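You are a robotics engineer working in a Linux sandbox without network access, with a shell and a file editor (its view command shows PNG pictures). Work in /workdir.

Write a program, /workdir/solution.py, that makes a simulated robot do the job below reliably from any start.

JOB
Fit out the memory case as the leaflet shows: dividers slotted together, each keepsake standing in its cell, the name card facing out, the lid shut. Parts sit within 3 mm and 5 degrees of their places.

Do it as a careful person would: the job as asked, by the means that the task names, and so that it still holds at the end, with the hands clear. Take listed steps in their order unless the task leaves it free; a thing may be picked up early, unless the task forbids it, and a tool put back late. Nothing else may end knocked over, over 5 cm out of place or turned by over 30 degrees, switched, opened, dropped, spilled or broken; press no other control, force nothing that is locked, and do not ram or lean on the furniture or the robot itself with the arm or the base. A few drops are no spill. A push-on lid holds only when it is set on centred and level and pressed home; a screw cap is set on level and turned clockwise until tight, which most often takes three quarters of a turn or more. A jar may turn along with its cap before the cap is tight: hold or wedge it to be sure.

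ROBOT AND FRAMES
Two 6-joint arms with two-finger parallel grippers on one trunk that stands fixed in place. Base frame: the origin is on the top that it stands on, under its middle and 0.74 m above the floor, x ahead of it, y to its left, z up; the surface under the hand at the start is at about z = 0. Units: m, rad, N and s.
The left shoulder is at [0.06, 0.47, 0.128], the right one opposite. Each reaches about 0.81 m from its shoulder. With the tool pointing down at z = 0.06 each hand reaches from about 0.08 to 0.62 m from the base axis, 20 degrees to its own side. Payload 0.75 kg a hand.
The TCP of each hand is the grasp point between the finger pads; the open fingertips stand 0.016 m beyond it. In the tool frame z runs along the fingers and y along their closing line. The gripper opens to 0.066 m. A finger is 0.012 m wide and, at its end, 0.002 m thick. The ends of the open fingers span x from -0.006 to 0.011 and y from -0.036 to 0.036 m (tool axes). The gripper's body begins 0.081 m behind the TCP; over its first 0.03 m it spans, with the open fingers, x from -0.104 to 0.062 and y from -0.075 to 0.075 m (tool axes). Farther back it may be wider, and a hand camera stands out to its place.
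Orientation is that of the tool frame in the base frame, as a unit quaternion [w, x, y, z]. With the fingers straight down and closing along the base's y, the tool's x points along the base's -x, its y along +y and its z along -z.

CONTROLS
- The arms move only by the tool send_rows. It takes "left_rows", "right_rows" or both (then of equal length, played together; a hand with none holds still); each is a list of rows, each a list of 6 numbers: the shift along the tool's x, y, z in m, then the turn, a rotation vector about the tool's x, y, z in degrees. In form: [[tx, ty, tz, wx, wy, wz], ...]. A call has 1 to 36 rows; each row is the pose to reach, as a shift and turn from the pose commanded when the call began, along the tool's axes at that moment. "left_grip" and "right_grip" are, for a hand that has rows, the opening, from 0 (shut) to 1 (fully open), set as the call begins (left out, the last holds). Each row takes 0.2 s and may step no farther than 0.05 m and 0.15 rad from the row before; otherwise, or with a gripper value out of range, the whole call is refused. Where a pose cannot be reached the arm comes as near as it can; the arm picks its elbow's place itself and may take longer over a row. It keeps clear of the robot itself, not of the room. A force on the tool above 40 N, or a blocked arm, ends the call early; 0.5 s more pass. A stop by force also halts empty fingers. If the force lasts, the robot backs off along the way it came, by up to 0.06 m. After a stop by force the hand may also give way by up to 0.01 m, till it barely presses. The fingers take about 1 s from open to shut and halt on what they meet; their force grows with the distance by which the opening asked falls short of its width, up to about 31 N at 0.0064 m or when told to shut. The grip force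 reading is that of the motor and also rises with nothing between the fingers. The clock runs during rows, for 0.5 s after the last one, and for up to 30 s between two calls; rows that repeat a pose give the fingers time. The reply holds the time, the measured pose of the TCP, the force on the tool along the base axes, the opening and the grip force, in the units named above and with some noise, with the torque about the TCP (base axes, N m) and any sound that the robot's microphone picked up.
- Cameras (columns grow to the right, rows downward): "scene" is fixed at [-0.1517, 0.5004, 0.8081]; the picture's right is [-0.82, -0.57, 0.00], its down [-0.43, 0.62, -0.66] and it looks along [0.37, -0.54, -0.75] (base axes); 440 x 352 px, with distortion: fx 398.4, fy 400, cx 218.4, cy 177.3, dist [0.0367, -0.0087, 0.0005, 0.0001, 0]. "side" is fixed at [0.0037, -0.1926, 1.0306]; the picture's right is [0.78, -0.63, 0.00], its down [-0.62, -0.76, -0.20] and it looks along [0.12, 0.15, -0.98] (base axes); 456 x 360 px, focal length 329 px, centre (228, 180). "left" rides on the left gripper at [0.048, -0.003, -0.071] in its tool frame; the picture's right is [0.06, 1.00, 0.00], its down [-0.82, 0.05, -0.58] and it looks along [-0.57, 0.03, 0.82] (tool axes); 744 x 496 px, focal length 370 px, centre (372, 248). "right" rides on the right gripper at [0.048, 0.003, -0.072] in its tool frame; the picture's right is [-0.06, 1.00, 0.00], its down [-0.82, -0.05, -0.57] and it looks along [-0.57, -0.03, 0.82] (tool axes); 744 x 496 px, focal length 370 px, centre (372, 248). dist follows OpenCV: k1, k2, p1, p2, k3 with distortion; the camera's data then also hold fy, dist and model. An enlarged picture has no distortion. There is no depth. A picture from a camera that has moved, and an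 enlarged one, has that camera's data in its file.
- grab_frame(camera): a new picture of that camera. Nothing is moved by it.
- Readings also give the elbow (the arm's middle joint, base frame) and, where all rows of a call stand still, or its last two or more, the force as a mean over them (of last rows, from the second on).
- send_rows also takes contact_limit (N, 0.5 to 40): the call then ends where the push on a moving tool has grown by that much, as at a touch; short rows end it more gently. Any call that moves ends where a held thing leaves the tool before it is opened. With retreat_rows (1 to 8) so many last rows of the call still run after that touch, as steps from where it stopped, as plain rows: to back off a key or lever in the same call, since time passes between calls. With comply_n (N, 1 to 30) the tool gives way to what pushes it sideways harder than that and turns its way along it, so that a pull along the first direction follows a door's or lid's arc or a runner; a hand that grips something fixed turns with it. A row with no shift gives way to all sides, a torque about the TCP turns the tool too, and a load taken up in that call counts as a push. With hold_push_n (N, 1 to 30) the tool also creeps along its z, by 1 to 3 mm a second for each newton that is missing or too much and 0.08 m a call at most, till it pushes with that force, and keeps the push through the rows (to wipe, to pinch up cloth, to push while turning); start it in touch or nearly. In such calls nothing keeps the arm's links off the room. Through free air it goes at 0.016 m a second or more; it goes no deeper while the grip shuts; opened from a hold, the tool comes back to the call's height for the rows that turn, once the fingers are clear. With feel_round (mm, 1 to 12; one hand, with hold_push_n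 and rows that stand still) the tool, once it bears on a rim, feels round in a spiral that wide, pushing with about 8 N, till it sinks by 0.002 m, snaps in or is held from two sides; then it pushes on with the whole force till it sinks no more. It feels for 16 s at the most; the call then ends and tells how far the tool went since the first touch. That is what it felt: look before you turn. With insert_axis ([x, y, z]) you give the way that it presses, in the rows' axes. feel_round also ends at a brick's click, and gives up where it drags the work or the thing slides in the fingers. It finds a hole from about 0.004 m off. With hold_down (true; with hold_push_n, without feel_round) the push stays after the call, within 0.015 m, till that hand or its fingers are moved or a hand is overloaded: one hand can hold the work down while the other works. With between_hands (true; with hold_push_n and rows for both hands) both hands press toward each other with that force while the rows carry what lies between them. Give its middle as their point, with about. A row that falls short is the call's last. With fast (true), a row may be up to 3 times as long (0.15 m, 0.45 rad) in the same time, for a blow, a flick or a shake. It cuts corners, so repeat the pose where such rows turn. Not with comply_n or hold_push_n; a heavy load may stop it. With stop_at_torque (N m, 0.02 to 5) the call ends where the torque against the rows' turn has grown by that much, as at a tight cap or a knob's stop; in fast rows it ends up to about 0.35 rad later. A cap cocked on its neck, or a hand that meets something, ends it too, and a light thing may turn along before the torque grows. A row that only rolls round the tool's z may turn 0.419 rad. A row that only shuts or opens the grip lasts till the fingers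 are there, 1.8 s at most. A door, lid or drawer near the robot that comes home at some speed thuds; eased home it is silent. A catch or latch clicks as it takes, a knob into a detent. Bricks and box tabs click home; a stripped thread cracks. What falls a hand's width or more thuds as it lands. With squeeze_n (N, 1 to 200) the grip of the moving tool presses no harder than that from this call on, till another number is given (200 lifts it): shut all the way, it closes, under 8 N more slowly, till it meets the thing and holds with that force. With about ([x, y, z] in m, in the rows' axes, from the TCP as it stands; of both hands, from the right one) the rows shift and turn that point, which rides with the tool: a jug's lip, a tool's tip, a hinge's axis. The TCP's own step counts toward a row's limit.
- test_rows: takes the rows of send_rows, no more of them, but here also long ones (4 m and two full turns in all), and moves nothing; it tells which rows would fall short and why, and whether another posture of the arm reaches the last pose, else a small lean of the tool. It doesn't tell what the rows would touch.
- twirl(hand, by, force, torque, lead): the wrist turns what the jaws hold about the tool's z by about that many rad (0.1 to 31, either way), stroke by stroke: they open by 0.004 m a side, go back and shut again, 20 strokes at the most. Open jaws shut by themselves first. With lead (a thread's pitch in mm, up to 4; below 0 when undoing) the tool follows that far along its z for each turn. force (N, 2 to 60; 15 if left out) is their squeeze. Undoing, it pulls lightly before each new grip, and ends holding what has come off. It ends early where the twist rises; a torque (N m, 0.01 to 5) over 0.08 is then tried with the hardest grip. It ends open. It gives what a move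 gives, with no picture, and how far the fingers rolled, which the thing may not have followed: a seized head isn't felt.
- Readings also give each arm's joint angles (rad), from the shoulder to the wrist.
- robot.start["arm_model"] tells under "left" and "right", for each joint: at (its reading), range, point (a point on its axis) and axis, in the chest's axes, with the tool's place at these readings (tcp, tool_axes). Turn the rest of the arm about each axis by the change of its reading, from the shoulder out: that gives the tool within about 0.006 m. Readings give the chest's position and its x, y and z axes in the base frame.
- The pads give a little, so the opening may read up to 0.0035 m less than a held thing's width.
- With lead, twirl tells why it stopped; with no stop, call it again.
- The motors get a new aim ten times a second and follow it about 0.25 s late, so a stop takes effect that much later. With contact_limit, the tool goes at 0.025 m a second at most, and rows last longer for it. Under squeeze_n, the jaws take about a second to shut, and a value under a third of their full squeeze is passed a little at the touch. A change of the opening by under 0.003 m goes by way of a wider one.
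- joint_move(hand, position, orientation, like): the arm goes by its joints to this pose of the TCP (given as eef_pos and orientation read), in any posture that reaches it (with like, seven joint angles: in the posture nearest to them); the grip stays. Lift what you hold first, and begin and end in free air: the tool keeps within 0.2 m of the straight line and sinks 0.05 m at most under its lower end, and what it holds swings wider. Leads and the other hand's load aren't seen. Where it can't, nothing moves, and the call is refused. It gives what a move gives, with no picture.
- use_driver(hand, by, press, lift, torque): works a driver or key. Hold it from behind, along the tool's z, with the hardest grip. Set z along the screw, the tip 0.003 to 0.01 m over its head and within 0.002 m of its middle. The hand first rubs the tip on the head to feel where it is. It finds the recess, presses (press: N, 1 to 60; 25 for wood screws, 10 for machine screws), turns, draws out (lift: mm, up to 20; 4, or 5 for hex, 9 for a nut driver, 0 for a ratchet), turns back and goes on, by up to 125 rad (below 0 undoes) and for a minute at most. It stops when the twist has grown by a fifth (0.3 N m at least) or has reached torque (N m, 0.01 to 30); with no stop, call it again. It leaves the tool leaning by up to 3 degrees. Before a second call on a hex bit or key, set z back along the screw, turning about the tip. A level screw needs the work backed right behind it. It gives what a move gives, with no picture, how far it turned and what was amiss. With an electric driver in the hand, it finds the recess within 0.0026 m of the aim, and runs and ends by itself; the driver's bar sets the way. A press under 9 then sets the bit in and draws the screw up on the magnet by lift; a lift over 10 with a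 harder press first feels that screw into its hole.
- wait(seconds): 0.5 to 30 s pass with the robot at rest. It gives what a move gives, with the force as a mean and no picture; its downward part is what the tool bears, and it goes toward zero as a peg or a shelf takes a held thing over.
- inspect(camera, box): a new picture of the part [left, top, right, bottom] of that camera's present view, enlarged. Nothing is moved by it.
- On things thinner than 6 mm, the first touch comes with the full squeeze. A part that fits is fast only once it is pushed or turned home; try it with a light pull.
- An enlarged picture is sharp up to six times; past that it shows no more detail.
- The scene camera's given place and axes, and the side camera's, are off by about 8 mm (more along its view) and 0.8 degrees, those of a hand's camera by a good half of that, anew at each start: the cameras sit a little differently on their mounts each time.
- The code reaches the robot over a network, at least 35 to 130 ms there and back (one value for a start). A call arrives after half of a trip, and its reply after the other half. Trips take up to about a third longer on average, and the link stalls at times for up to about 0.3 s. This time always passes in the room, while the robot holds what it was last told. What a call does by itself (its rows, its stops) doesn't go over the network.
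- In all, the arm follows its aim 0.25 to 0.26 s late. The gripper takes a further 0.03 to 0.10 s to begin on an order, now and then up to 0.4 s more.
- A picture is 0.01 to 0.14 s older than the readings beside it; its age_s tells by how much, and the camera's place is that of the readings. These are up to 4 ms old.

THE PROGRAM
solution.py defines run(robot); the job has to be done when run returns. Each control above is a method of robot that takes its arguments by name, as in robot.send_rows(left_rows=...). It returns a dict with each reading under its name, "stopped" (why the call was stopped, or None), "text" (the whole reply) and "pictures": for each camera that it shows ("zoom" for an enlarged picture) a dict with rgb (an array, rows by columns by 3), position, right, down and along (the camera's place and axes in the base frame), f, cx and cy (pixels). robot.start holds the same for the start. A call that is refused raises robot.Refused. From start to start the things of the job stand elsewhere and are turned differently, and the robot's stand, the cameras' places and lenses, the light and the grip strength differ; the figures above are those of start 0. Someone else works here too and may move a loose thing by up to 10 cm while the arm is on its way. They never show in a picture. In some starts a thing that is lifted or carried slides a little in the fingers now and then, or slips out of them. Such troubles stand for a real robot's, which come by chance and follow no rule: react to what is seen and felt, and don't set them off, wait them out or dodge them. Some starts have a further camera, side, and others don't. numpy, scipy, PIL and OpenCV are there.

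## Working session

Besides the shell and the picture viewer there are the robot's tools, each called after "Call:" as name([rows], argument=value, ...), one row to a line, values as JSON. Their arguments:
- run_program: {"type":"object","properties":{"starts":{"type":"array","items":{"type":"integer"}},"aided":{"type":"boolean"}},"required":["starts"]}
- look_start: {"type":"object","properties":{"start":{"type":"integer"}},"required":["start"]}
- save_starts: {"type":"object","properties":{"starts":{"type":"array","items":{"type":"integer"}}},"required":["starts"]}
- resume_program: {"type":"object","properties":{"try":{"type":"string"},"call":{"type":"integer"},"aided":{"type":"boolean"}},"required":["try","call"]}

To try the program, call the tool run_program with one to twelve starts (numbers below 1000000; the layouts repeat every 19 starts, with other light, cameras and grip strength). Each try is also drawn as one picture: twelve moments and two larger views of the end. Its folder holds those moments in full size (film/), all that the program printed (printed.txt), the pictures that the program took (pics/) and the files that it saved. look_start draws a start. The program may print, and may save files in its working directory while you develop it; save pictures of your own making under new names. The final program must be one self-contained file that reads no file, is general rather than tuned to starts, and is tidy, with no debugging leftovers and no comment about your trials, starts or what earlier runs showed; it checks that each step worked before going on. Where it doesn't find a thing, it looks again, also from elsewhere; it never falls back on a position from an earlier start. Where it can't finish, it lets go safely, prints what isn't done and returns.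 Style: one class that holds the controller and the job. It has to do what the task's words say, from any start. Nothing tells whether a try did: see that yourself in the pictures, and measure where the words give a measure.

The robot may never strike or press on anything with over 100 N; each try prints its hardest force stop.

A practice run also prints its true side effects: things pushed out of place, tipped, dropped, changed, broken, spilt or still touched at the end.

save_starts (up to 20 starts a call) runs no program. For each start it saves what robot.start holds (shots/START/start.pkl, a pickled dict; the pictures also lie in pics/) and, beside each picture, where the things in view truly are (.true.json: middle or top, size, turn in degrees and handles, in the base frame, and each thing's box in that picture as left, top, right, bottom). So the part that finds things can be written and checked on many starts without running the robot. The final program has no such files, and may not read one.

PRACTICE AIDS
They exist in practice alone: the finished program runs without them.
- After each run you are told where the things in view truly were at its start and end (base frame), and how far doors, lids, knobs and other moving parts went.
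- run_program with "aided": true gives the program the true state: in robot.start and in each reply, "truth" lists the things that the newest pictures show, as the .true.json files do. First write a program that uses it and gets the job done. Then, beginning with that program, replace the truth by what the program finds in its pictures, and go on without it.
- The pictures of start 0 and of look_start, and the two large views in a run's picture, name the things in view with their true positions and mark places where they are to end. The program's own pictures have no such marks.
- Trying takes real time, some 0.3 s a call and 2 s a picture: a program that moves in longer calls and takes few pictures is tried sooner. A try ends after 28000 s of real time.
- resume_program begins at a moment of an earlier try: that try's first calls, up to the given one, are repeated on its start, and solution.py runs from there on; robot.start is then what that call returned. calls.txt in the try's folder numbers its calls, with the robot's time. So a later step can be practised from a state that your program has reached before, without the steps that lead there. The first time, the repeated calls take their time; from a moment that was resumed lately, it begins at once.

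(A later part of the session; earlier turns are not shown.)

Call:
run_program(starts=[45,48,54,55,42,43,47,52], aided=true)

```text
start 45: the program ran to its end; ended at 759 s after 515 calls; force stops 0; side effects: none; picture: runs/028_start45/film.png
truly, at the start (base frame, m): long divider middle [0.185, 0.245, 0.021], turned -90.0 degrees; short divider middle [0.185, -0.245, 0.021], turned -90.0 degrees; long divider middle [0.232, 0.245, 0.021], turned -90.0 degrees; short divider middle [0.232, -0.245, 0.021], turned -90.0 degrees; model lighthouse middle [0.386, -0.43, 0.016], turned 8.0 degrees; little sand jar middle [0.112, -0.116, 0.016], turned 43.0 degrees; sea urchin shell middle [0.449, -0.218, 0.017], turned -69.0 degrees; pocket compass middle [0.231, -0.361, 0.013], turned -173.0 degrees; beach pebble middle [0.412, -0.056, 0.016], turned -110.0 degrees; model buoy middle [0.394, -0.251, 0.021], turned 164.0 degrees; kite string reel middle [0.534, -0.284, 0.013], turned 58.0 degrees; larch cone middle [0.449, -0.281, 0.022], turned 77.0 degrees; green-topped film tub middle [0.412, 0.012, 0.021], turned 50.0 degrees; glazed lid middle [0.358, 0.25, 0.021], turned -90.0 degrees; seaside name card middle [0.285, -0.21, 0.022], turned -90.0 degrees; memory case middle [0.262, -0.015, 0.028], turned -90.0 degrees
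truly, at the end (base frame, m): long divider middle [0.239, -0.016, 0.026], turned -90.0 degrees; short divider middle [0.265, -0.052, 0.026], turned -180.0 degrees; long divider middle [0.291, -0.016, 0.026], turned -90.0 degrees; short divider middle [0.265, 0.02, 0.026], turned -180.0 degrees; model lighthouse middle [0.317, 0.055, 0.027], turned -172.0 degrees; little sand jar middle [0.317, -0.017, 0.027], turned -31.0 degrees; sea urchin shell middle [0.318, -0.087, 0.022], turned -132.0 degrees; pocket compass middle [0.265, 0.056, 0.018], turned 157.0 degrees; beach pebble middle [0.264, -0.017, 0.021], turned -155.0 degrees; model buoy middle [0.266, -0.088, 0.026], turned 134.0 degrees; kite string reel middle [0.214, 0.056, 0.024], turned 118.0 degrees; larch cone middle [0.214, -0.017, 0.027], turned 62.0 degrees; green-topped film tub middle [0.214, -0.088, 0.026], turned 110.0 degrees; glazed lid middle [0.266, -0.017, 0.059], turned -90.0 degrees; seaside name card middle [0.18, -0.015, 0.028], turned -90.0 degrees; cream keepsake tray middle [0.402, 0.74, 0.013], turned -90.0 degrees
t', 0) 
reel call 375 t 562.7
   sight v94 moved 1.8 [1899.4, 2.25, 1.0] tilt 0 off 465.9 ([1.8, -0.8, 0.0], 'tilt', 0) 
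   sight v95 moved 0.9 [1985.13, 2.35, 1.0] tilt 0 off 466.8 ([0.9, -0.4, 0.0], 'tilt', 0) UNLOCATED
   grasp right 26.4 of 30.2 12.5 [ 0.68  0.19  1.24  0.15 -0.07  0.1 ] pitch 0 call 385
   put [0.3 0.3 1. ] tilt 1 26.4 [2.9, 10.1, 8.2] call 396
   sight v97 moved 1.5 [1914.3, 2.28, 1.0] tilt 0 off 1.5 ([-0.6, 0.0, 0.0], 'tilt', 0) 
larch cone call 400 t 598.1
   sight v98 moved 0.1 [1293.81, 2.19, 1.0] tilt 0 off 354.8 ([0.4, 0.0, 0.0], 'tilt', 0) 
   sight v99 moved 0.3 [1266.37, 2.16, 1.0] tilt 0 off 355.0 ([0.1, 0.1, 0.0], 'tilt', 0) 
   grasp right 28.6 of 30.0 13.0 [-0.4   0.22  0.15  0.    0.09  0.16] pitch 0 call 409
   put [ 0.3 -0.8 -0.6] tilt 0 28.6 [0.6, 0.2, 7.7] call 421
   sight v101 moved 1.4 [1304.84, 2.21, 1.0] tilt 0 off 1.5 ([-0.1, -0.4, 0.0], 'tilt', 0) 
film tub call 425 t 628.1
   sight v102 moved 0.9 [2248.82, 2.55, 1.0] tilt 0 off 222.8 ([-0.4, 0.5, 0.0], 'tilt', 0) 
   sight v103 moved 0.3 [2211.2, 2.55, 1.0] tilt 0 off 222.6 ([-0.2, 0.7, 0.0], 'tilt', 0) 
   grasp left 30.1 of 32.4 13.1 [-0.31 -0.1   0.92  0.09  0.19 -0.  ] pitch 0 call 437
   put [0.6 0.5 0. ] tilt 0 30.1 [-3.6, 14.5, 1.2] call 454
   sight v105 moved 0.8 [2264.04, 2.6, 1.0] tilt 0 off 1.0 ([-0.8, -0.4, 0.0], 'tilt', 0) 
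name card call 458 t 670.3
   sight v106 moved 0.2 [51. 51.] tilt 0 off 220.8  
   sight v107 moved 0.1 [56. 56.] tilt 0 off 220.9  
   grasp right 0.9 of 2.0 32.5 [ 0.2  -0.18  0.28 -0.16 -0.03 -0.05] pitch 0 call 468
      change [ 1.2  0.1 -0.1  0.2  0.2 -0.1]       [[1.8, -3.6, 42.0], [1.6, -3.6, 41.5]] [51. 52.] c 473 v 109
      change [-0.1 -0.2 -0.1 -0.2 -0.   0.1]       [[1.0, 1.2, 14.9], [0.9, 1.2, 15.0]] [40. 41.] c 481 v 111
       [[0.2, 0.6, -0.6], [0.1, 0.6, -0.6]] [24. 26.] c 486 v 112
lid call 486 t 712.4
   sight v113 moved 0.4 [222. 222.] tilt 0 off 284.2 ([0.3, 0.2, -0.4], 'tilt', 0) 
   sight v114 moved 0.2 [191. 202.] tilt 0 off 284.0 ([0.3, 0.4, -0.4], 'tilt', 0) 
   grasp left 20.9 of 22.0 32.8 [ 0.43 -0.54  3.43 -0.26 -0.43 -0.07] pitch 0 call 498
       [[-2.0, 0.3, 7.5], [-1.9, 0.2, 13.3], [-2.0, 0.2, 8.1], [-1.9, 0.2, 13.9]] [250. 264.] c 502 v 115
       [[1.5, 0.8, -0.4], [1.4, 0.8, -0.0], [1.5, 0.9, -0.2], [1.4, 0.9, 0.1]] [223. 238.] c 509 v 116
       [[1.9, 0.1, -0.5], [0.8, 0.1, -0.1], [1.9, 0.9, -0.4], [0.8, 0.9, 0.1]] [248. 260.] c 513 v 117
calls 515 views 117 robot time 758.6 real 1320

start 48: the program ran to its end; ended at 714 s after 473 calls; force stops 0; side effects: none; picture: runs/028_start48/film.png
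truly, at the start (base frame, m): long divider middle [0.185, 0.245, 0.021], turned -90.0 degrees; short divider middle [0.185, -0.245, 0.021], turned -90.0 degrees; long divider middle [0.232, 0.245, 0.021], turned -90.0 degrees; short divider middle [0.232, -0.245, 0.021], turned -90.0 degrees; model lighthouse middle [0.432, -0.151, 0.022], turned 27.0 degrees; little sand jar middle [0.343, -0.29, 0.022], turned 25.0 degrees; sea urchin shell middle [0.412, 0.08, 0.017], turned 170.0 degrees; pocket compass middle [0.444, -0.215, 0.013], turned 34.0 degrees; beach pebble middle [0.442, -0.079, 0.016], turned 129.0 degrees; model buoy middle [0.138, -0.251, 0.017], turned -144.0 degrees; kite string reel middle [0.514, -0.317, 0.013], turned 94.0 degrees; larch cone middle [0.065, -0.165, 0.016], turned -109.0 degrees; green-topped film tub middle [0.397, 0.03, 0.021], turned 177.0 degrees; glazed lid middle [0.369, 0.298, 0.021], turned 82.0 degrees; seaside name card middle [0.285, -0.21, 0.022], turned -90.0 degrees; memory case middle [0.262, -0.015, 0.028], turned -90.0 degrees
truly, at the end (base frame, m): long divider middle [0.24, -0.015, 0.026], turned -90.0 degrees; short divider middle [0.266, -0.05, 0.026], turned -179.0 degrees; long divider middle [0.292, -0.015, 0.026], turned -90.0 degrees; short divider middle [0.266, 0.021, 0.026], turned -180.0 degrees; model lighthouse middle [0.318, 0.057, 0.027], turned -18.0 degrees; little sand jar middle [0.318, -0.014, 0.027], turned -4.0 degrees; sea urchin shell middle [0.318, -0.086, 0.022], turned -145.0 degrees; pocket compass middle [0.265, 0.056, 0.018], turned -26.0 degrees; beach pebble middle [0.266, -0.015, 0.021], turned 84.0 degrees; model buoy middle [0.266, -0.086, 0.026], turned -177.0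 degrees; kite string reel middle [0.213, 0.058, 0.024], turned 79.0 degrees; larch cone middle [0.215, -0.014, 0.027], turned 162.0 degrees; green-topped film tub middle [0.213, -0.087, 0.026], turned -138.0 degrees; glazed lid middle [0.267, -0.015, 0.059], turned 90.0 degrees; seaside name card middle [0.18, -0.015, 0.028], turned -91.0 degrees; folded cream baby top middle [0.402, 0.736, 0.034], turned -89.0 degrees
1.9 ([-0.2, 0.4, 0.0], 'tilt', 0) 
   sight v91 moved 0.1 [1971.41, 2.31, 1.0] tilt 0 off 1.8 ([-0.1, 0.4, 0.0], 'tilt', 0) 
   sight v92 moved 0.1 [1952.4, 2.29, 1.0] tilt 0 off 1.8 ([-0.2, 0.5, 0.0], 'tilt', 0) 
   grasp left 26.3 of 30.2 15.1 [-0.24  0.16  0.78  0.08  0.05  0.08] pitch 0 call 349
   put [ 0.1  0.5 -0.4] tilt 0 26.3 [0.5, -0.3, 8.8] call 358
   sight v94 moved 0.1 [1991.19, 2.33, 1.0] tilt 0 off 0.1 ([-0.5, 0.1, 0.0], 'tilt', 0) 
larch cone call 362 t 547.0
   sight v95 moved 0.1 [1192.65, 2.0, 1.0] tilt 0 off 212.7 ([0.2, 0.8, 0.0], 'tilt', 0) 
   sight v96 moved 0.2 [1112.33, 1.9, 1.0] tilt 0 off 212.7 ([0.3, 0.7, 0.0], 'tilt', 0) 
   grasp right 28.5 of 30.0 15.8 [-0.02  0.12  0.11 -0.03 -0.19  0.12] pitch 0 call 372
   put [ 1.   0.  -0.2] tilt 0 28.5 [0.5, 3.1, 7.4] call 381
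   sight v98 moved 0.8 [1314.15, 2.2, 1.0] tilt 0 off 0.9 ([0.8, -0.1, 0.0], 'tilt', 0) 
film tub call 385 t 580.8
   sight v99 moved 0.6 [2128.47, 2.31, 1.0] tilt 0 off 217.6 ([0.1, -0.4, 0.0], 'tilt', 0) 
   sight v100 moved 0.7 [2106.75, 2.31, 1.0] tilt 0 off 217.1 ([0.2, 0.3, 0.0], 'tilt', 0) 
   grasp left 30.0 of 32.4 15.1 [ 0.74 -0.18 -0.41 -0.15 -0.12  0.19] pitch 0 call 398
   put [-0.6 -0.  -0.4] tilt 0 30.0 [-3.6, 12.1, 1.6] call 412
   sight v102 moved 0.3 [2322.93, 2.56, 1.0] tilt 0 off 0.2 ([-0.3, 0.2, 0.0], 'tilt', 0) 
name card call 416 t 622.0
   sight v103 moved 0.3 [27. 27.] tilt 0 off 222.5  
   sight v104 moved 0.1 [29. 29.] tilt 0 off 222.5  
   grasp right 0.7 of 2.0 25.9 [ 0.32  0.67  1.88  0.28 -0.2   0.04] pitch 0 call 427
      change [-0.1  0.1  0.2  0.2 -0.2  0. ]       [[0.3, -1.9, 42.1], [0.1, -2.0, 41.3]] [49. 55.] c 432 v 106
      change [-0.3 -1.1 -0.2 -1.5  0.   0. ]       [[0.8, -1.0, 14.0], [0.8, -1.0, 12.9]] [33. 43.] c 439 v 108
       [[-0.3, -0.5, 0.7], [0.1, -0.5, 0.7]] [28. 29.] c 444 v 109
lid call 444 t 665.4
   sight v110 moved 0.6 [232. 232.] tilt 0 off 331.1 ([0.3, 0.1, -0.3], 'tilt', 0) 
   sight v111 moved 0.2 [221. 221.] tilt 0 off 331.0 ([0.4, 0.2, -0.3], 'tilt', 0) 
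   grasp left 21.1 of 22.0 26.0 [-1.84 -0.13 -0.96  0.18  0.53 -0.09] pitch 0 call 456
       [[4.8, 0.0, 17.4], [4.0, 0.0, 18.5], [4.8, 0.6, 19.9], [4.0, 0.6, 20.9]] [228. 231.] c 460 v 112
       [[1.4, -0.6, -0.3], [1.3, -0.6, -0.0], [1.4, -0.5, -0.2], [1.3, -0.5, 0.1]] [246. 257.] c 467 v 113
       [[1.3, -0.6, -0.3], [1.1, -0.6, 0.1], [1.3, -0.4, -0.2], [1.1, -0.4, 0.1]] [279. 298.] c 471 v 114
calls 473 views 114 robot time 714.4 real 1258

start 54: the program ran to its end; ended at 506 s after 298 calls; force stops 0; side effects: none; picture: runs/028_start54/film.png
truly, at the start (base frame, m): long divider middle [0.185, 0.195, 0.021], turned -90.0 degrees; short divider middle [0.185, -0.295, 0.021], turned -90.0 degrees; long divider middle [0.232, 0.195, 0.021], turned -90.0 degrees; short divider middle [0.232, -0.295, 0.021], turned -90.0 degrees; model lighthouse middle [0.315, -0.263, 0.022], turned -14.0 degrees; little sand jar middle [0.093, -0.217, 0.016], turned 30.0 degrees; sea urchin shell middle [0.42, 0.001, 0.017], turned -92.0 degrees; pocket compass middle [0.369, -0.418, 0.013], turned 149.0 degrees; beach pebble middle [0.438, -0.07, 0.016], turned -39.0 degrees; model buoy middle [0.285, -0.435, 0.021], turned -15.0 degrees; kite string reel middle [0.361, -0.338, 0.019], turned -105.0 degrees; larch cone middle [0.024, -0.307, 0.016], turned 148.0 degrees; green-topped film tub middle [0.516, -0.338, 0.015], turned 127.0 degrees; glazed lid middle [0.358, 0.2, 0.021], turned -90.0 degrees; seaside name card middle [0.285, -0.26, 0.022], turned -90.0 degrees; memory case middle [0.262, -0.065, 0.028], turned -90.0 degrees
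truly, at the end (base frame, m): long divider middle [0.238, -0.067, 0.026], turned -90.0 degrees; short divider middle [0.264, -0.102, 0.026], turned -178.0 degrees; long divider middle [0.29, -0.065, 0.026], turned -90.0 degrees; short divider middle [0.264, -0.03, 0.026], turned -178.0 degrees; model lighthouse middle [0.316, 0.006, 0.027], turned -28.0 degrees; little sand jar middle [0.315, -0.066, 0.027], turned -44.0 degrees; sea urchin shell middle [0.321, -0.153, 0.022], turned -127.0 degrees; pocket compass middle [0.306, -0.12, 0.028], turned 126.0 degrees; beach pebble middle [0.438, -0.07, 0.016], turned -39.0 degrees; model buoy middle [0.285, -0.435, 0.021], turned -15.0 degrees; kite string reel middle [0.361, -0.338, 0.019], turned -105.0 degrees; larch cone middle [0.024, -0.307, 0.016], turned 148.0 degrees; green-topped film tub middle [0.516, -0.338, 0.015], turned 127.0 degrees; glazed lid middle [0.358, 0.2, 0.021], turned -90.0 degrees; seaside name card middle [0.285, -0.26, 0.022], turned -90.0 degrees; pink twine spool middle [0.625, -0.6, 0.025], turned 90.0 degrees
9, 2.08, 1.0] tilt 0 off 269.7 ([0.1, -0.4, 0.0], 'tilt', 0) 
   grasp right 25.9 of 26.4 13.4 [-0.13  1.34  0.47  0.38  0.   -0.12] pitch 0 call 200
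   put [1.2 0.9 1.4] tilt 0 25.9 [-0.2, -0.5, 1.7] call 215
   sight v67 moved 1.4 [1088.06, 1.89, 1.0] tilt 0 off 1.7 ([0.3, 0.8, 0.0], 'tilt', 0) 
   sight v68 moved 0.1 [1100.93, 1.88, 1.0] tilt 0 off 1.8 ([0.2, 0.7, 0.0], 'tilt', 0) 
   sight v69 moved 0.2 [1100.68, 1.92, 1.0] tilt 0 off 1.8 ([0.1, 0.8, 0.0], 'tilt', 0) 
   grasp right 25.9 of 26.4 14.7 [ 0.57  1.15  0.7   0.26 -0.04 -0.12] pitch 0 call 229
   put [-0.7 -0.2 -0.4] tilt 0 25.9 [-0.1, -0.8, 5.2] call 237
   sight v71 moved 0.9 [1114.18, 1.92, 1.0] tilt 0 off 0.8 ([-0.4, -0.2, 0.0], 'tilt', 0) 
shell call 241 t 374.9
   sight v72 moved 0.2 [2261.77, 2.89, 1.0] tilt 0 off 173.5 ([-0.1, -0.2, 0.0], 'tilt', 0) 
   sight v73 moved 0.0 [2205.28, 2.88, 1.0] tilt 0 off 173.6 ([-0.2, -0.2, 0.0], 'tilt', 0) 
   grasp right 33.6 of 34.6 14.0 [-0.3  -0.58 -0.27 -0.07  0.1   0.03] pitch 7 call 251
   put [ 1.  -0.5 -0.2] tilt 1 33.6 [2.4, 1.7, 7.0] call 257
   sight v75 moved 1.7 [2280.72, 2.86, 1.0] tilt 0 off 1.6 ([0.2, 0.1, 0.0], 'tilt', 0) 
   sight v76 moved 0.2 [2278.24, 2.85, 1.0] tilt 0 off 1.5 ([0.3, -0.0, 0.0], 'tilt', 0) 
   sight v77 moved 0.2 [2196.65, 2.8, 1.0] tilt 0 off 1.7 ([0.3, -0.2, 0.0], 'tilt', 0) 
   grasp right 33.6 of 34.6 13.6 [-0.   -0.18 -0.96 -0.46  0.13  0.24] pitch 0 call 269
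   put [ 0.3  0.6 -0. ] tilt 1 33.6 [-0.3, 0.9, 6.9] call 279
   sight v79 moved 0.6 [2252.15, 2.81, 1.0] tilt 0 off 0.8 ([0.3, 0.1, 0.0], 'tilt', 0) 
compass call 283 t 448.0
   sight v80 moved 0.8 [2304.73, 2.49, 1.0] tilt 0 off 436.9 ([-0.4, -0.2, 0.0], 'tilt', 0) 
   sight v81 moved 0.1 [2247.24, 2.45, 1.0] tilt 0 off 436.9 ([-0.4, -0.2, 0.0], 'tilt', 0) 
   grasp right 33.3 of 34.6 13.6 [ 0.44  0.45 -0.04 -0.04 -0.08  0.04] pitch 0 call 292
   [call 294 ended early: stopped in row 16 (right hand): the held thing left the tool; the commanded pose is now the measured one ]
Mishap: the compass slipped out of the fingers.
   spot v84 right  [('compass', ([-199.1, -51.5, 10.0], 'tilt', 57))]
Mishap: no hand can get at the compass.
Mishap: no hand can get at the compass.
Mishap: no hand can get at the compass.
Mishap: no hand can get at the compass.
Mishap: no hand can get at the compass.
Stopped: too many mishaps with the compass. Not done: compass, pebble, buoy, reel, larch cone, film tub, name card, lid.
calls 298 views 84 robot time 505.8 real 944

start 55: the program ran to its end; ended at 814 s after 510 calls; force stops 0; side effects: none; picture: runs/028_start55/film.png
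truly, at the start (base frame, m): long divider middle [0.185, 0.245, 0.021], turned -90.0 degrees; short divider middle [0.185, -0.245, 0.021], turned -90.0 degrees; long divider middle [0.232, 0.245, 0.021], turned -90.0 degrees; short divider middle [0.232, -0.245, 0.021], turned -90.0 degrees; model lighthouse middle [0.438, -0.044, 0.022], turned 82.0 degrees; little sand jar middle [-0.01, -0.212, 0.016], turned -55.0 degrees; sea urchin shell middle [0.381, 0.169, 0.017], turned -45.0 degrees; pocket compass middle [0.251, -0.353, 0.013], turned -8.0 degrees; beach pebble middle [0.433, -0.272, 0.016], turned 88.0 degrees; model buoy middle [0.378, -0.404, 0.017], turned 42.0 degrees; kite string reel middle [0.387, -0.087, 0.019], turned 147.0 degrees; larch cone middle [0.414, 0.005, 0.022], turned -123.0 degrees; green-topped film tub middle [0.031, 0.12, 0.015], turned -139.0 degrees; glazed lid middle [0.386, 0.321, 0.021], turned 9.0 degrees; seaside name card middle [0.285, -0.21, 0.022], turned -90.0 degrees; memory case middle [0.262, -0.015, 0.028], turned -90.0 degrees
truly, at the end (base frame, m): long divider middle [0.238, -0.014, 0.026], turned -90.0 degrees; short divider middle [0.264, -0.051, 0.026], turned 179.0 degrees; long divider middle [0.291, -0.015, 0.026], turned -90.0 degrees; short divider middle [0.265, 0.022, 0.026], turned 180.0 degrees; model lighthouse middle [0.317, 0.058, 0.027], turned 22.0 degrees; little sand jar middle [0.318, -0.014, 0.027], turned -161.0 degrees; sea urchin shell middle [0.317, -0.086, 0.022], turned 0.0 degrees; pocket compass middle [0.264, 0.057, 0.018], turned -38.0 degrees; beach pebble middle [0.264, -0.013, 0.021], turned 73.0 degrees; model buoy middle [0.264, -0.085, 0.026], turned 29.0 degrees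; kite string reel middle [0.214, 0.059, 0.024], turned 118.0 degrees; larch cone middle [0.213, -0.013, 0.027], turned 177.0 degrees; green-topped film tub middle [0.212, -0.086, 0.026], turned -63.0 degrees; glazed lid middle [0.266, -0.015, 0.059], turned 90.0 degrees; seaside name card middle [0.179, -0.013, 0.028], turned -90.0 degrees; folded cream baby top middle [0.403, 0.736, 0.034], turned -89.0 degrees
.1 [1274.21, 2.19, 1.0] tilt 0 off 1.4 ([0.2, -0.1, 0.0], 'tilt', 0) 
film tub call 392 t 591.6
   sight v98 moved 0.9 [2018.31, 2.2, 1.0] tilt 0 off 274.2 ([0.6, 0.6, 0.0], 'tilt', 0) 
   sight v99 moved 0.3 [1958.72, 2.14, 1.0] tilt 0 off 274.5 ([0.6, 0.3, 0.0], 'tilt', 0) 
   grasp left 30.1 of 32.4 14.2 [ 2.14 -0.63 -0.76 -0.14 -0.35 -0.07] pitch 0 call 404
   put [-0.1 -0.6  0. ] tilt 3 30.0 [1.0, -1.1, 3.9] call 416
   sight v101 moved 1.9 [2275.46, 2.53, 1.0] tilt 0 off 1.6 ([-0.5, 0.2, 0.0], 'tilt', 0) 
   sight v102 moved 0.2 [2171.11, 2.48, 1.0] tilt 0 off 1.8 ([-0.7, 0.2, 0.0], 'tilt', 0) 
   sight v103 moved 0.1 [2113.64, 2.42, 1.0] tilt 0 off 1.8 ([-0.8, 0.1, 0.0], 'tilt', 0) 
   grasp right 30.4 of 32.4 13.7 [ 0.15  0.4   1.07  0.11 -0.26  0.1 ] pitch 0 call 429
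   put [0.4 0.7 0. ] tilt 1 30.4 [0.3, 1.7, 5.6] call 435
   sight v105 moved 3.7 [2257.85, 2.6, 1.0] tilt 0 off 3.5 ([-0.6, 0.6, 0.0], 'tilt', 0) 
   sight v106 moved 0.1 [2201.56, 2.51, 1.0] tilt 0 off 3.4 ([-0.6, 0.5, 0.0], 'tilt', 0) 
   sight v107 moved 0.1 [2141.47, 2.45, 1.0] tilt 0 off 3.3 ([-0.6, 0.4, 0.0], 'tilt', 0) 
   grasp right 30.0 of 32.4 13.6 [ 0.18  1.03  0.75  0.04 -0.28 -0.22] pitch 0 call 449
   put [ 0.3  0.5 -0.2] tilt 0 30.0 [0.1, -0.3, 5.6] call 457
   sight v109 moved 0.5 [2243.38, 2.58, 1.0] tilt 0 off 0.5 ([-0.6, 0.0, 0.0], 'tilt', 0) 
name card call 461 t 729.1
   sight v110 moved 0.1 [28. 28.] tilt 0 off 222.9  
   sight v111 moved 0.1 [32. 32.] tilt 0 off 223.0  
   grasp right 0.9 of 2.0 29.4 [-0.24  0.66 -0.01  0.09  0.    0.13] pitch 0 call 471
      change [ 0.8 -0.2 -0.5  0.6  0.1  0. ]       [[3.2, -4.4, 43.7], [3.0, -4.4, 43.1]] [49. 54.] c 476 v 113
      change [ 0.3 -1.2 -0.6 -1.8 -0.1 -0. ]       [[1.1, -0.8, 15.4], [1.1, -0.9, 13.8]] [25. 39.] c 481 v 115
       [[0.3, 0.6, 0.3], [0.4, 0.6, 0.3]] [27. 29.] c 486 v 116
lid call 486 t 766.8
   sight v117 moved 0.9 [234. 234.] tilt 2 off 358.0 ([-0.3, 0.4, 0.5], 'tilt', 2) 
   sight v118 moved 0.1 [229. 229.] tilt 2 off 358.0 ([-0.3, 0.4, 0.4], 'tilt', 2) 
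   grasp left 21.2 of 22.0 28.8 [ 0.23 -0.01 -0.6  -0.25 -0.09  0.37] pitch 0 call 496
       [[2.3, 1.5, 19.0], [3.4, 1.5, 20.5], [2.3, 0.6, 22.4], [3.4, 0.6, 23.9]] [216. 229.] c 500 v 119
       [[1.5, -0.1, -0.1], [1.2, -0.1, 0.1], [1.5, 0.1, -0.1], [1.2, 0.1, 0.1]] [203. 212.] c 504 v 120
       [[1.7, -0.3, -0.1], [0.7, -0.3, 0.1], [1.7, 0.4, -0.2], [0.7, 0.4, 0.1]] [230. 241.] c 508 v 121
calls 510 views 121 robot time 813.6 real 1437

start 42: the program ran to its end; ended at 776 s after 511 calls; force stops 0; side effects: none; picture: runs/028_start42/film.png
truly, at the start (base frame, m): long divider middle [0.185, 0.245, 0.021], turned -90.0 degrees; short divider middle [0.185, -0.245, 0.021], turned -90.0 degrees; long divider middle [0.232, 0.245, 0.021], turned -90.0 degrees; short divider middle [0.232, -0.245, 0.021], turned -90.0 degrees; model lighthouse middle [0.32, -0.162, 0.022], turned 39.0 degrees; little sand jar middle [0.406, -0.045, 0.022], turned -112.0 degrees; sea urchin shell middle [0.112, -0.017, 0.011], turned -4.0 degrees; pocket compass middle [0.464, -0.289, 0.01], turned -77.0 degrees; beach pebble middle [0.429, -0.11, 0.016], turned 12.0 degrees; model buoy middle [0.334, -0.229, 0.021], turned -129.0 degrees; kite string reel middle [0.101, -0.157, 0.013], turned 154.0 degrees; larch cone middle [0.335, -0.387, 0.022], turned 111.0 degrees; green-topped film tub middle [0.112, 0.123, 0.015], turned -64.0 degrees; glazed lid middle [0.358, 0.25, 0.021], turned -90.0 degrees; seaside name card middle [0.285, -0.21, 0.022], turned -90.0 degrees; memory case middle [0.262, -0.015, 0.028], turned -90.0 degrees
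truly, at the end (base frame, m): long divider middle [0.239, -0.014, 0.026], turned -90.0 degrees; short divider middle [0.264, -0.05, 0.026], turned 179.0 degrees; long divider middle [0.291, -0.015, 0.026], turned -90.0 degrees; short divider middle [0.265, 0.021, 0.026], turned 179.0 degrees; model lighthouse middle [0.317, 0.058, 0.027], turned -37.0 degrees; little sand jar middle [0.317, -0.014, 0.027], turned -154.0 degrees; sea urchin shell middle [0.318, -0.086, 0.022], turned -139.0 degrees; pocket compass middle [0.265, 0.056, 0.018], turned -93.0 degrees; beach pebble middle [0.265, -0.015, 0.021], turned -33.0 degrees; model buoy middle [0.265, -0.088, 0.026], turned -174.0 degrees; kite string reel middle [0.214, 0.058, 0.024], turned 80.0 degrees; larch cone middle [0.213, -0.015, 0.027], turned 97.0 degrees; green-topped film tub middle [0.211, -0.086, 0.026], turned 25.0 degrees; glazed lid middle [0.266, -0.015, 0.059], turned -90.0 degrees; seaside name card middle [0.179, -0.013, 0.028], turned -90.0 degrees; green twine spool middle [0.615, 0.54, 0.025], turned 90.0 degrees
ht v97 moved 0.0 [1292.06, 2.22, 1.0] tilt 0 off 2.3 ([0.3, -0.1, 0.0], 'tilt', 0) 
   sight v98 moved 0.1 [1239.4, 2.16, 1.0] tilt 0 off 2.2 ([0.4, 0.0, 0.0], 'tilt', 0) 
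   grasp right 28.6 of 30.0 13.9 [ 1.48 -0.27  0.05 -0.19 -0.35  0.15] pitch 0 call 387
   put [-0.2 -0.4 -0.8] tilt 1 28.6 [-2.5, -9.7, 4.2] call 403
   sight v100 moved 0.2 [1292.85, 2.22, 1.0] tilt 0 off 0.1 ([0.3, 0.3, 0.0], 'tilt', 0) 
film tub call 407 t 610.5
   sight v101 moved 0.4 [2007.01, 2.25, 1.0] tilt 0 off 231.9 ([-0.2, 0.4, 0.0], 'tilt', 0) 
   sight v102 moved 0.1 [1968.26, 2.21, 1.0] tilt 0 off 232.0 ([-0.3, 0.4, 0.0], 'tilt', 0) 
   grasp left 29.9 of 32.4 13.1 [-0.19  0.06 -0.28  0.25 -0.01 -0.05] pitch 0 call 415
   put [-0.3  0.6 -0.2] tilt 0 29.9 [3.2, -10.5, 9.0] call 432
   sight v104 moved 1.3 [2345.95, 2.65, 1.0] tilt 0 off 1.4 ([0.0, 0.1, 0.0], 'tilt', 0) 
name card call 436 t 651.2
   sight v105 moved 0.2 [28. 28.] tilt 0 off 222.9  
   sight v106 moved 0.1 [29. 29.] tilt 0 off 223.0  
   grasp right 0.9 of 2.0 31.1 [ 0.26 -0.16 -0.68  0.08 -0.11  0.05] pitch 0 call 446
      change [ 0.9 -0.6 -0.5  0.6 -0.  -0.2]       [[1.9, -2.6, 45.7], [1.9, -2.6, 45.5]] [45. 50.] c 451 v 108
      change [-0.   0.1  0.4 -0.2 -0.2  0. ]       [[1.0, 0.7, 17.4], [1.0, 0.7, 17.3]] [35. 36.] c 458 v 110
       [[0.4, 0.4, 0.1], [0.5, 0.4, 0.1]] [27. 27.] c 463 v 111
lid call 463 t 693.3
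   sight v112 moved 0.5 [238. 238.] tilt 0 off 282.7 ([0.2, 0.3, -0.3], 'tilt', 0) 
   sight v113 moved 0.1 [262. 263.] tilt 0 off 282.7 ([0.2, 0.3, -0.4], 'tilt', 0) 
   grasp left 21.1 of 22.0 30.8 [-0.06  0.13 -0.28 -0.01 -0.04 -0.12] pitch 0 call 476
   [call 478 ended early: stopped in row 3 (left hand): the held thing left the tool; the commanded pose is now the measured one ]
Mishap: the lid slipped out of the fingers.
   spot v116 left  [('lid', ([0.2, -0.3, -0.2], 'tilt', 0))]
   sight v117 moved 0.7 [243. 245.] tilt 0 off 281.3 ([0.6, 0.0, -0.4], 'tilt', 0) 
   sight v118 moved 0.0 [253. 253.] tilt 0 off 281.2 ([0.6, 0.0, -0.4], 'tilt', 0) 
   grasp left 21.1 of 22.0 30.5 [-0.56  0.32  0.66  0.18  0.04  0.07] pitch 0 call 494
       [[-3.2, 2.8, 12.4], [-1.2, 2.7, 13.6], [-3.2, 1.3, 12.9], [-1.2, 1.3, 14.0]] [188. 216.] c 498 v 119
       [[1.2, -0.1, 0.0], [1.2, -0.1, 0.1], [1.2, -0.1, -0.1], [1.2, -0.1, 0.1]] [217. 243.] c 505 v 120
       [[1.3, 0.2, -0.4], [1.5, 0.2, -0.0], [1.3, 0.1, -0.3], [1.5, 0.1, 0.1]] [256. 286.] c 509 v 121
calls 511 views 121 robot time 776.4 real 1378

start 43: the program ran to its end; ended at 761 s after 500 calls; force stops 0; side effects: none; picture: runs/028_start43/film.png
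truly, at the start (base frame, m): long divider middle [0.185, 0.245, 0.021], turned -90.0 degrees; short divider middle [0.185, -0.245, 0.021], turned -90.0 degrees; long divider middle [0.232, 0.245, 0.021], turned -90.0 degrees; short divider middle [0.232, -0.245, 0.021], turned -90.0 degrees; model lighthouse middle [0.242, -0.366, 0.022], turned 104.0 degrees; little sand jar middle [0.436, -0.074, 0.022], turned -114.0 degrees; sea urchin shell middle [0.322, -0.178, 0.017], turned -22.0 degrees; pocket compass middle [0.037, -0.162, 0.007], turned -136.0 degrees; beach pebble middle [0.396, -0.379, 0.016], turned 9.0 degrees; model buoy middle [0.406, -0.438, 0.015], turned 43.0 degrees; kite string reel middle [0.137, -0.105, 0.016], turned 171.0 degrees; larch cone middle [0.103, -0.171, 0.016], turned 60.0 degrees; green-topped film tub middle [0.284, -0.305, 0.021], turned 168.0 degrees; glazed lid middle [0.358, 0.25, 0.021], turned -90.0 degrees; seaside name card middle [0.285, -0.21, 0.022], turned -90.0 degrees; green twine spool middle [0.615, 0.54, 0.025], turned 90.0 degrees
truly, at the end (base frame, m): long divider middle [0.239, -0.015, 0.026], turned -90.0 degrees; short divider middle [0.265, -0.05, 0.026], turned -179.0 degrees; long divider middle [0.292, -0.014, 0.026], turned -90.0 degrees; short divider middle [0.265, 0.022, 0.026], turned -180.0 degrees; model lighthouse middle [0.318, 0.058, 0.027], turned 74.0 degrees; little sand jar middle [0.316, -0.014, 0.027], turned -159.0 degrees; sea urchin shell middle [0.317, -0.086, 0.022], turned -66.0 degrees; pocket compass middle [0.264, 0.058, 0.018], turned 134.0 degrees; beach pebble middle [0.264, -0.014, 0.021], turned -7.0 degrees; model buoy middle [0.265, -0.087, 0.026], turned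 43.0 degrees; kite string reel middle [0.213, 0.058, 0.024], turned -99.0 degrees; larch cone middle [0.214, -0.014, 0.027], turned -29.0 degrees; green-topped film tub middle [0.214, -0.087, 0.026], turned 122.0 degrees; glazed lid middle [0.266, -0.014, 0.059], turned -90.0 degrees; seaside name card middle [0.18, -0.014, 0.028], turned -90.0 degrees; folded cream baby top middle [0.402, 0.736, 0.034], turned -89.0 degrees
 tilt 0 off 192.6 ([0.3, 0.3, 0.0], 'tilt', 0) 
   sight v100 moved 0.4 [1013.69, 1.77, 1.0] tilt 0 off 192.2 ([0.3, -0.1, 0.0], 'tilt', 0) 
   grasp right 28.6 of 30.0 12.7 [ 0.89  0.33  0.68 -0.03  0.1  -0.34] pitch 0 call 389
   put [ 0.4 -0.4 -0.3] tilt 0 28.6 [0.3, -1.0, 7.7] call 395
   sight v102 moved 2.4 [1291.32, 2.21, 1.0] tilt 0 off 2.1 ([0.3, -0.3, 0.0], 'tilt', 0) 
   sight v103 moved 0.2 [1280.92, 2.21, 0.99] tilt 0 off 2.1 ([0.4, -0.5, 0.0], 'tilt', 0) 
   sight v104 moved 0.5 [1165.24, 2.11, 0.97] tilt 0 off 2.4 ([0.8, -0.4, 0.0], 'tilt', 0) 
   grasp right 28.6 of 30.0 14.6 [-0.43 -0.08 -0.66 -0.23  0.11  0.08] pitch 0 call 407
   put [-0.1  0.8 -0.2] tilt 0 28.6 [0.4, 0.0, 5.2] call 416
   sight v106 moved 0.8 [1292.64, 2.2, 1.0] tilt 0 off 0.8 ([0.4, 0.4, 0.0], 'tilt', 0) 
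film tub call 420 t 644.8
   sight v107 moved 0.8 [2135.11, 2.38, 1.0] tilt 0 off 230.6 ([-0.5, 0.2, 0.0], 'tilt', 0) 
   sight v108 moved 0.2 [2093.97, 2.33, 1.0] tilt 0 off 230.7 ([-0.3, 0.3, 0.0], 'tilt', 0) 
   grasp right 29.9 of 32.4 13.7 [ 0.01  0.13  0.52  0.37 -0.19 -0.17] pitch 0 call 428
   put [ 1.2 -0.6 -0.1] tilt 0 29.9 [0.7, 1.5, 7.0] call 438
   sight v110 moved 1.4 [2056.46, 2.28, 1.0] tilt 0 off 1.2 ([0.0, 0.3, 0.0], 'tilt', 0) 
name card call 442 t 674.3
   sight v111 moved 0.5 [29. 29.] tilt 1 off 222.2  
   sight v112 moved 0.1 [44. 46.] tilt 0 off 222.2  
   grasp right 0.9 of 2.0 28.7 [ 0.16 -0.19  0.28 -0.03 -0.03 -0.12] pitch 0 call 452
      change [ 0.4  0.2 -0.2  0.5  0.2  0.4]       [[-0.1, -4.3, 47.1], [-0.3, -4.3, 46.7]] [48. 52.] c 457 v 114
      change [ 0.  -0.3 -0.1  0.4 -0.1  0. ]       [[1.0, 0.7, 14.9], [0.8, 0.7, 15.2]] [27. 36.] c 464 v 116
      NOT SEEN [6. 9.] located True v 117
Mishap: the name card does not sit in its place.
       [[0.4, -0.0, 0.4], [0.3, -0.0, 0.4]] [ 8. 12.] c 472 v 118
lid call 472 t 719.0
   sight v119 moved 0.3 [189. 190.] tilt 0 off 282.9 ([0.1, -0.1, -0.3], 'tilt', 0) 
   sight v120 moved 0.6 [171. 171.] tilt 0 off 283.0 ([-0.3, -0.1, -0.0], 'tilt', 0) 
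   grasp left 21.1 of 22.0 28.8 [-0.2   0.14 -0.93  0.12  0.07  0.27] pitch 0 call 483
       [[-2.8, -1.5, 15.6], [-1.2, -1.6, 18.6], [-2.8, -2.8, 16.4], [-1.2, -2.8, 19.4]] [178. 178.] c 487 v 121
       [[-0.0, 0.5, 0.1], [1.3, 0.5, 0.2], [-0.0, -0.4, -0.0], [1.3, -0.4, 0.0]] [194. 197.] c 494 v 122
       [[0.1, 0.7, 0.0], [1.1, 0.6, 0.2], [0.1, -0.1, 0.0], [1.1, -0.1, 0.2]] [227. 234.] c 498 v 123
calls 500 views 123 robot time 760.9 real 1326

start 47: the program ran to its end; ended at 782 s after 518 calls; force stops 0; side effects: none; picture: runs/028_start47/film.png
truly, at the start (base frame, m): long divider middle [0.185, 0.245, 0.021], turned -90.0 degrees; short divider middle [0.185, -0.245, 0.021], turned -90.0 degrees; long divider middle [0.232, 0.245, 0.021], turned -90.0 degrees; short divider middle [0.232, -0.245, 0.021], turned -90.0 degrees; model lighthouse middle [0.109, -0.157, 0.016], turned 142.0 degrees; little sand jar middle [0.426, -0.36, 0.022], turned 109.0 degrees; sea urchin shell middle [0.436, 0.085, 0.017], turned 58.0 degrees; pocket compass middle [0.252, -0.388, 0.013], turned 154.0 degrees; beach pebble middle [0.408, -0.278, 0.016], turned -43.0 degrees; model buoy middle [0.357, -0.171, 0.021], turned 18.0 degrees; kite string reel middle [0.417, -0.03, 0.019], turned 68.0 degrees; larch cone middle [0.102, -0.032, 0.016], turned 165.0 degrees; green-topped film tub middle [0.116, 0.096, 0.015], turned -68.0 degrees; glazed lid middle [0.37, 0.348, 0.021], turned 96.0 degrees; seaside name card middle [0.285, -0.21, 0.022], turned -90.0 degrees; memory case middle [0.262, -0.015, 0.028], turned -90.0 degrees
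truly, at the end (base frame, m): long divider middle [0.239, -0.015, 0.026], turned -90.0 degrees; short divider middle [0.264, -0.05, 0.026], turned -180.0 degrees; long divider middle [0.291, -0.014, 0.026], turned -90.0 degrees; short divider middle [0.265, 0.022, 0.026], turned -179.0 degrees; model lighthouse middle [0.319, 0.057, 0.027], turned 70.0 degrees; little sand jar middle [0.318, -0.015, 0.027], turned 93.0 degrees; sea urchin shell middle [0.317, -0.086, 0.022], turned 101.0 degrees; pocket compass middle [0.265, 0.056, 0.018], turned 123.0 degrees; beach pebble middle [0.265, -0.014, 0.021], turned -74.0 degrees; model buoy middle [0.266, -0.086, 0.026], turned -43.0 degrees; kite string reel middle [0.214, 0.058, 0.024], turned 24.0 degrees; larch cone middle [0.214, -0.015, 0.027], turned -135.0 degrees; green-topped film tub middle [0.213, -0.086, 0.026], turned -158.0 degrees; glazed lid middle [0.266, -0.015, 0.059], turned 90.0 degrees; seaside name card middle [0.179, -0.013, 0.028], turned -91.0 degrees; folded cream baby top middle [0.402, 0.736, 0.034], turned -89.0 degrees
, 0.2, 0.0], 'tilt', 0) 
larch cone call 402 t 592.8
   sight v101 moved 0.3 [1257.31, 2.18, 1.0] tilt 0 off 112.2 ([-0.1, -0.9, 0.0], 'tilt', 0) 
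   sight v102 moved 0.2 [1174.64, 2.05, 1.0] tilt 0 off 112.4 ([0.0, -0.7, 0.0], 'tilt', 0) 
   grasp left 28.8 of 30.0 13.5 [ 0.36 -0.13  0.31 -0.09 -0.08 -0.03] pitch 7 call 412
   put [-0.6 -0.5 -1.1] tilt 0 28.8 [0.6, -2.1, 3.7] call 420
   sight v104 moved 0.8 [1279.91, 2.17, 1.0] tilt 0 off 1.0 ([-0.1, 0.4, 0.0], 'tilt', 0) 
film tub call 424 t 621.7
   sight v105 moved 0.3 [1890.18, 2.11, 1.0] tilt 0 off 206.8 ([0.4, -0.3, 0.0], 'tilt', 0) 
   sight v106 moved 0.2 [1915.8, 2.11, 1.0] tilt 0 off 207.0 ([0.6, -0.4, 0.0], 'tilt', 0) 
   grasp right 30.0 of 32.4 12.7 [ 0.   -0.2  -1.39 -0.17 -0.18  0.14] pitch 0 call 436
   put [-0.2  0.7 -0.3] tilt 0 30.0 [1.6, 1.2, 7.8] call 443
   sight v108 moved 3.2 [2036.48, 2.23, 1.0] tilt 0 off 3.2 ([-0.4, -0.0, 0.0], 'tilt', 0) 
   sight v109 moved 0.1 [2104.71, 2.33, 1.0] tilt 0 off 3.2 ([-0.4, -0.1, 0.0], 'tilt', 0) 
   sight v110 moved 0.1 [1990.95, 2.19, 1.0] tilt 0 off 3.3 ([-0.6, -0.1, 0.0], 'tilt', 0) 
   grasp right 30.0 of 32.4 16.4 [ 0.16 -0.66  0.14 -0.16  0.09 -0.08] pitch 0 call 454
   put [0.2 0.5 0.1] tilt 0 30.0 [1.4, 0.5, 8.0] call 462
   sight v112 moved 0.1 [2202.2, 2.43, 1.0] tilt 0 off 0.3 ([-0.4, 0.2, 0.0], 'tilt', 0) 
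name card call 466 t 700.8
   sight v113 moved 0.3 [35. 36.] tilt 0 off 222.7  
   sight v114 moved 0.2 [34. 35.] tilt 1 off 222.5  
   grasp right 0.7 of 2.0 32.7 [-0.   -0.22 -0.43 -0.09  0.12 -0.05] pitch 0 call 473
      change [-0.7 -0.5 -0.3  0.3  0.3 -0.2]       [[0.3, -2.1, 45.5], [0.2, -2.1, 45.0]] [49. 54.] c 478 v 116
      change [-0.1 -0.1 -0.5 -1.3 -0.1  0. ]       [[1.1, 0.4, 15.9], [1.0, 0.4, 14.9]] [35. 40.] c 485 v 118
       [[0.2, 0.1, 0.3], [0.2, 0.1, 0.4]] [26. 27.] c 490 v 119
lid call 490 t 735.2
   sight v120 moved 1.7 [169. 171.] tilt 0 off 379.8 ([0.0, -0.2, -0.3], 'tilt', 0) 
   sight v121 moved 0.4 [191. 193.] tilt 0 off 379.6 ([0.3, -0.0, -0.5], 'tilt', 0) 
   grasp left 21.1 of 22.0 32.4 [ 1.73 -1.62  0.27 -0.3  -0.6  -0.29] pitch 0 call 503
       [[1.3, 0.0, 17.8], [-1.4, 0.0, 20.2], [1.3, 2.0, 18.4], [-1.4, 2.0, 20.8]] [186. 187.] c 507 v 122
       [[1.6, -0.1, -0.3], [1.9, -0.1, 0.1], [1.6, -0.3, -0.3], [1.9, -0.3, 0.0]] [159. 163.] c 512 v 123
       [[1.4, -0.6, -0.1], [1.3, -0.6, 0.2], [1.4, -0.5, -0.2], [1.3, -0.5, 0.1]] [191. 195.] c 516 v 124
calls 518 views 124 robot time 782.3 real 1408

start 52: the program ran to its end; ended at 734 s after 472 calls; force stops 0; side effects: none; picture: runs/028_start52/film.png
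truly, at the start (base frame, m): long divider middle [0.185, 0.245, 0.021], turned -90.0 degrees; short divider middle [0.185, -0.245, 0.021], turned -90.0 degrees; long divider middle [0.232, 0.245, 0.021], turned -90.0 degrees; short divider middle [0.232, -0.245, 0.021], turned -90.0 degrees; model lighthouse middle [0.14, -0.246, 0.019], turned 94.0 degrees; little sand jar middle [0.152, -0.16, 0.022], turned 82.0 degrees; sea urchin shell middle [0.412, 0.08, 0.017], turned 170.0 degrees; pocket compass middle [0.28, -0.273, 0.013], turned 106.0 degrees; beach pebble middle [0.445, -0.066, 0.016], turned 158.0 degrees; model buoy middle [0.401, -0.311, 0.021], turned -144.0 degrees; kite string reel middle [0.22, -0.351, 0.019], turned -83.0 degrees; larch cone middle [0.381, -0.239, 0.022], turned 35.0 degrees; green-topped film tub middle [0.412, 0.012, 0.021], turned 50.0 degrees; glazed lid middle [0.358, 0.25, 0.021], turned -90.0 degrees; seaside name card middle [0.285, -0.21, 0.022], turned -90.0 degrees; memory case middle [0.262, -0.015, 0.028], turned -90.0 degrees
truly, at the end (base frame, m): long divider middle [0.238, -0.016, 0.026], turned -90.0 degrees; short divider middle [0.264, -0.052, 0.026], turned -180.0 degrees; long divider middle [0.291, -0.016, 0.026], turned -90.0 degrees; short divider middle [0.265, 0.02, 0.026], turned -180.0 degrees; model lighthouse middle [0.317, 0.056, 0.027], turned 37.0 degrees; little sand jar middle [0.316, -0.016, 0.027], turned 8.0 degrees; sea urchin shell middle [0.317, -0.089, 0.022], turned -146.0 degrees; pocket compass middle [0.265, 0.055, 0.018], turned 76.0 degrees; beach pebble middle [0.265, -0.017, 0.021], turned 113.0 degrees; model buoy middle [0.264, -0.088, 0.026], turned -173.0 degrees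; kite string reel middle [0.213, 0.056, 0.024], turned -116.0 degrees; larch cone middle [0.213, -0.016, 0.027], turned 5.0 degrees; green-topped film tub middle [0.212, -0.088, 0.026], turned 110.0 degrees; glazed lid middle [0.266, -0.016, 0.059], turned -90.0 degrees; seaside name card middle [0.179, -0.017, 0.028], turned -90.0 degrees; cream keepsake tray middle [0.402, 0.74, 0.013], turned -90.0 degrees
lt 0 off 0.9 ([-1.0, 0.5, 0.0], 'tilt', 0) 
larch cone call 344 t 536.7
   sight v91 moved 0.1 [1453.67, 2.44, 1.0] tilt 0 off 280.0 ([0.1, 0.1, 0.0], 'tilt', 0) 
   sight v92 moved 0.1 [1395.62, 2.38, 1.0] tilt 0 off 280.2 ([0.0, 0.2, 0.0], 'tilt', 0) 
   grasp right 28.5 of 30.0 14.8 [-0.4   0.31 -0.01  0.07  0.15  0.16] pitch 0 call 351
   put [0.4 0.2 0.2] tilt 0 28.5 [-0.4, 1.7, 6.4] call 358
   sight v94 moved 0.4 [1340.71, 2.25, 1.0] tilt 0 off 0.5 ([0.3, 0.4, 0.0], 'tilt', 0) 
film tub call 362 t 560.2
   sight v95 moved 1.4 [2156.84, 2.36, 1.0] tilt 0 off 222.6 ([-0.6, 1.0, 0.0], 'tilt', 0) 
   sight v96 moved 0.2 [2062.0, 2.26, 1.0] tilt 0 off 222.4 ([-0.4, 1.0, 0.0], 'tilt', 0) 
   grasp left 29.8 of 32.4 15.4 [-1.28  1.62 -5.35  0.42  0.23 -0.08] pitch 0 call 373
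   put [ 0.4 -0.3 -0.9] tilt 1 29.8 [3.4, -10.8, 7.6] call 387
   sight v98 moved 2.5 [2310.52, 2.64, 0.96] tilt 0 off 2.3 ([-0.4, 0.1, 0.0], 'tilt', 0) 
   sight v99 moved 0.1 [2342.83, 2.64, 1.0] tilt 0 off 2.3 ([-0.4, 0.2, 0.0], 'tilt', 0) 
   sight v100 moved 0.0 [2266.05, 2.57, 0.99] tilt 0 off 2.3 ([-0.4, 0.2, 0.0], 'tilt', 0) 
   grasp right 29.9 of 32.4 15.1 [ 0.96 -0.65 -1.35 -0.31 -0.27  0.34] pitch 0 call 402
   put [-0.7  0.   0.2] tilt 1 29.9 [-0.9, -1.1, 5.7] call 411
   sight v102 moved 0.5 [2246.94, 2.54, 1.0] tilt 0 off 0.3 ([-0.3, -0.1, 0.0], 'tilt', 0) 
name card call 415 t 649.9
   sight v103 moved 0.1 [25. 25.] tilt 0 off 221.4  
   sight v104 moved 0.1 [54. 55.] tilt 0 off 221.4  
   grasp right 0.9 of 2.0 25.8 [0.46 0.35 0.34 0.11 0.   0.03] pitch 0 call 424
      change [-0.2  0.  -0.1  0.4  0.   0.3]       [[-0.3, -3.2, 44.3], [-0.5, -3.2, 43.9]] [46. 50.] c 429 v 106
      change [ 0.   0.2  0.  -0.2 -0.1 -0. ]       [[1.0, 1.1, 15.5], [0.9, 1.1, 15.3]] [35. 39.] c 437 v 108
       [[-0.0, -1.0, 0.5], [-0.0, -1.0, 0.6]] [28. 28.] c 442 v 109
lid call 442 t 687.4
   sight v110 moved 0.6 [212. 212.] tilt 0 off 283.9 ([0.3, 0.3, -0.4], 'tilt', 0) 
   sight v111 moved 0.1 [232. 232.] tilt 0 off 283.8 ([0.3, 0.4, -0.4], 'tilt', 0) 
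   grasp left 21.2 of 22.0 25.8 [-0.37  0.44 -0.16  0.14  0.05 -0.08] pitch 0 call 455
       [[2.3, 1.5, 17.0], [2.5, 1.5, 18.3], [2.3, 1.3, 17.0], [2.5, 1.3, 18.3]] [226. 232.] c 459 v 112
       [[1.3, 0.6, 0.0], [1.2, 0.6, 0.3], [1.3, 0.7, -0.1], [1.2, 0.7, 0.1]] [225. 246.] c 466 v 113
       [[1.7, 0.4, -0.3], [1.2, 0.4, 0.0], [1.7, 0.8, -0.3], [1.2, 0.8, 0.1]] [284. 303.] c 470 v 114
calls 472 views 114 robot time 734.2 real 1317
```

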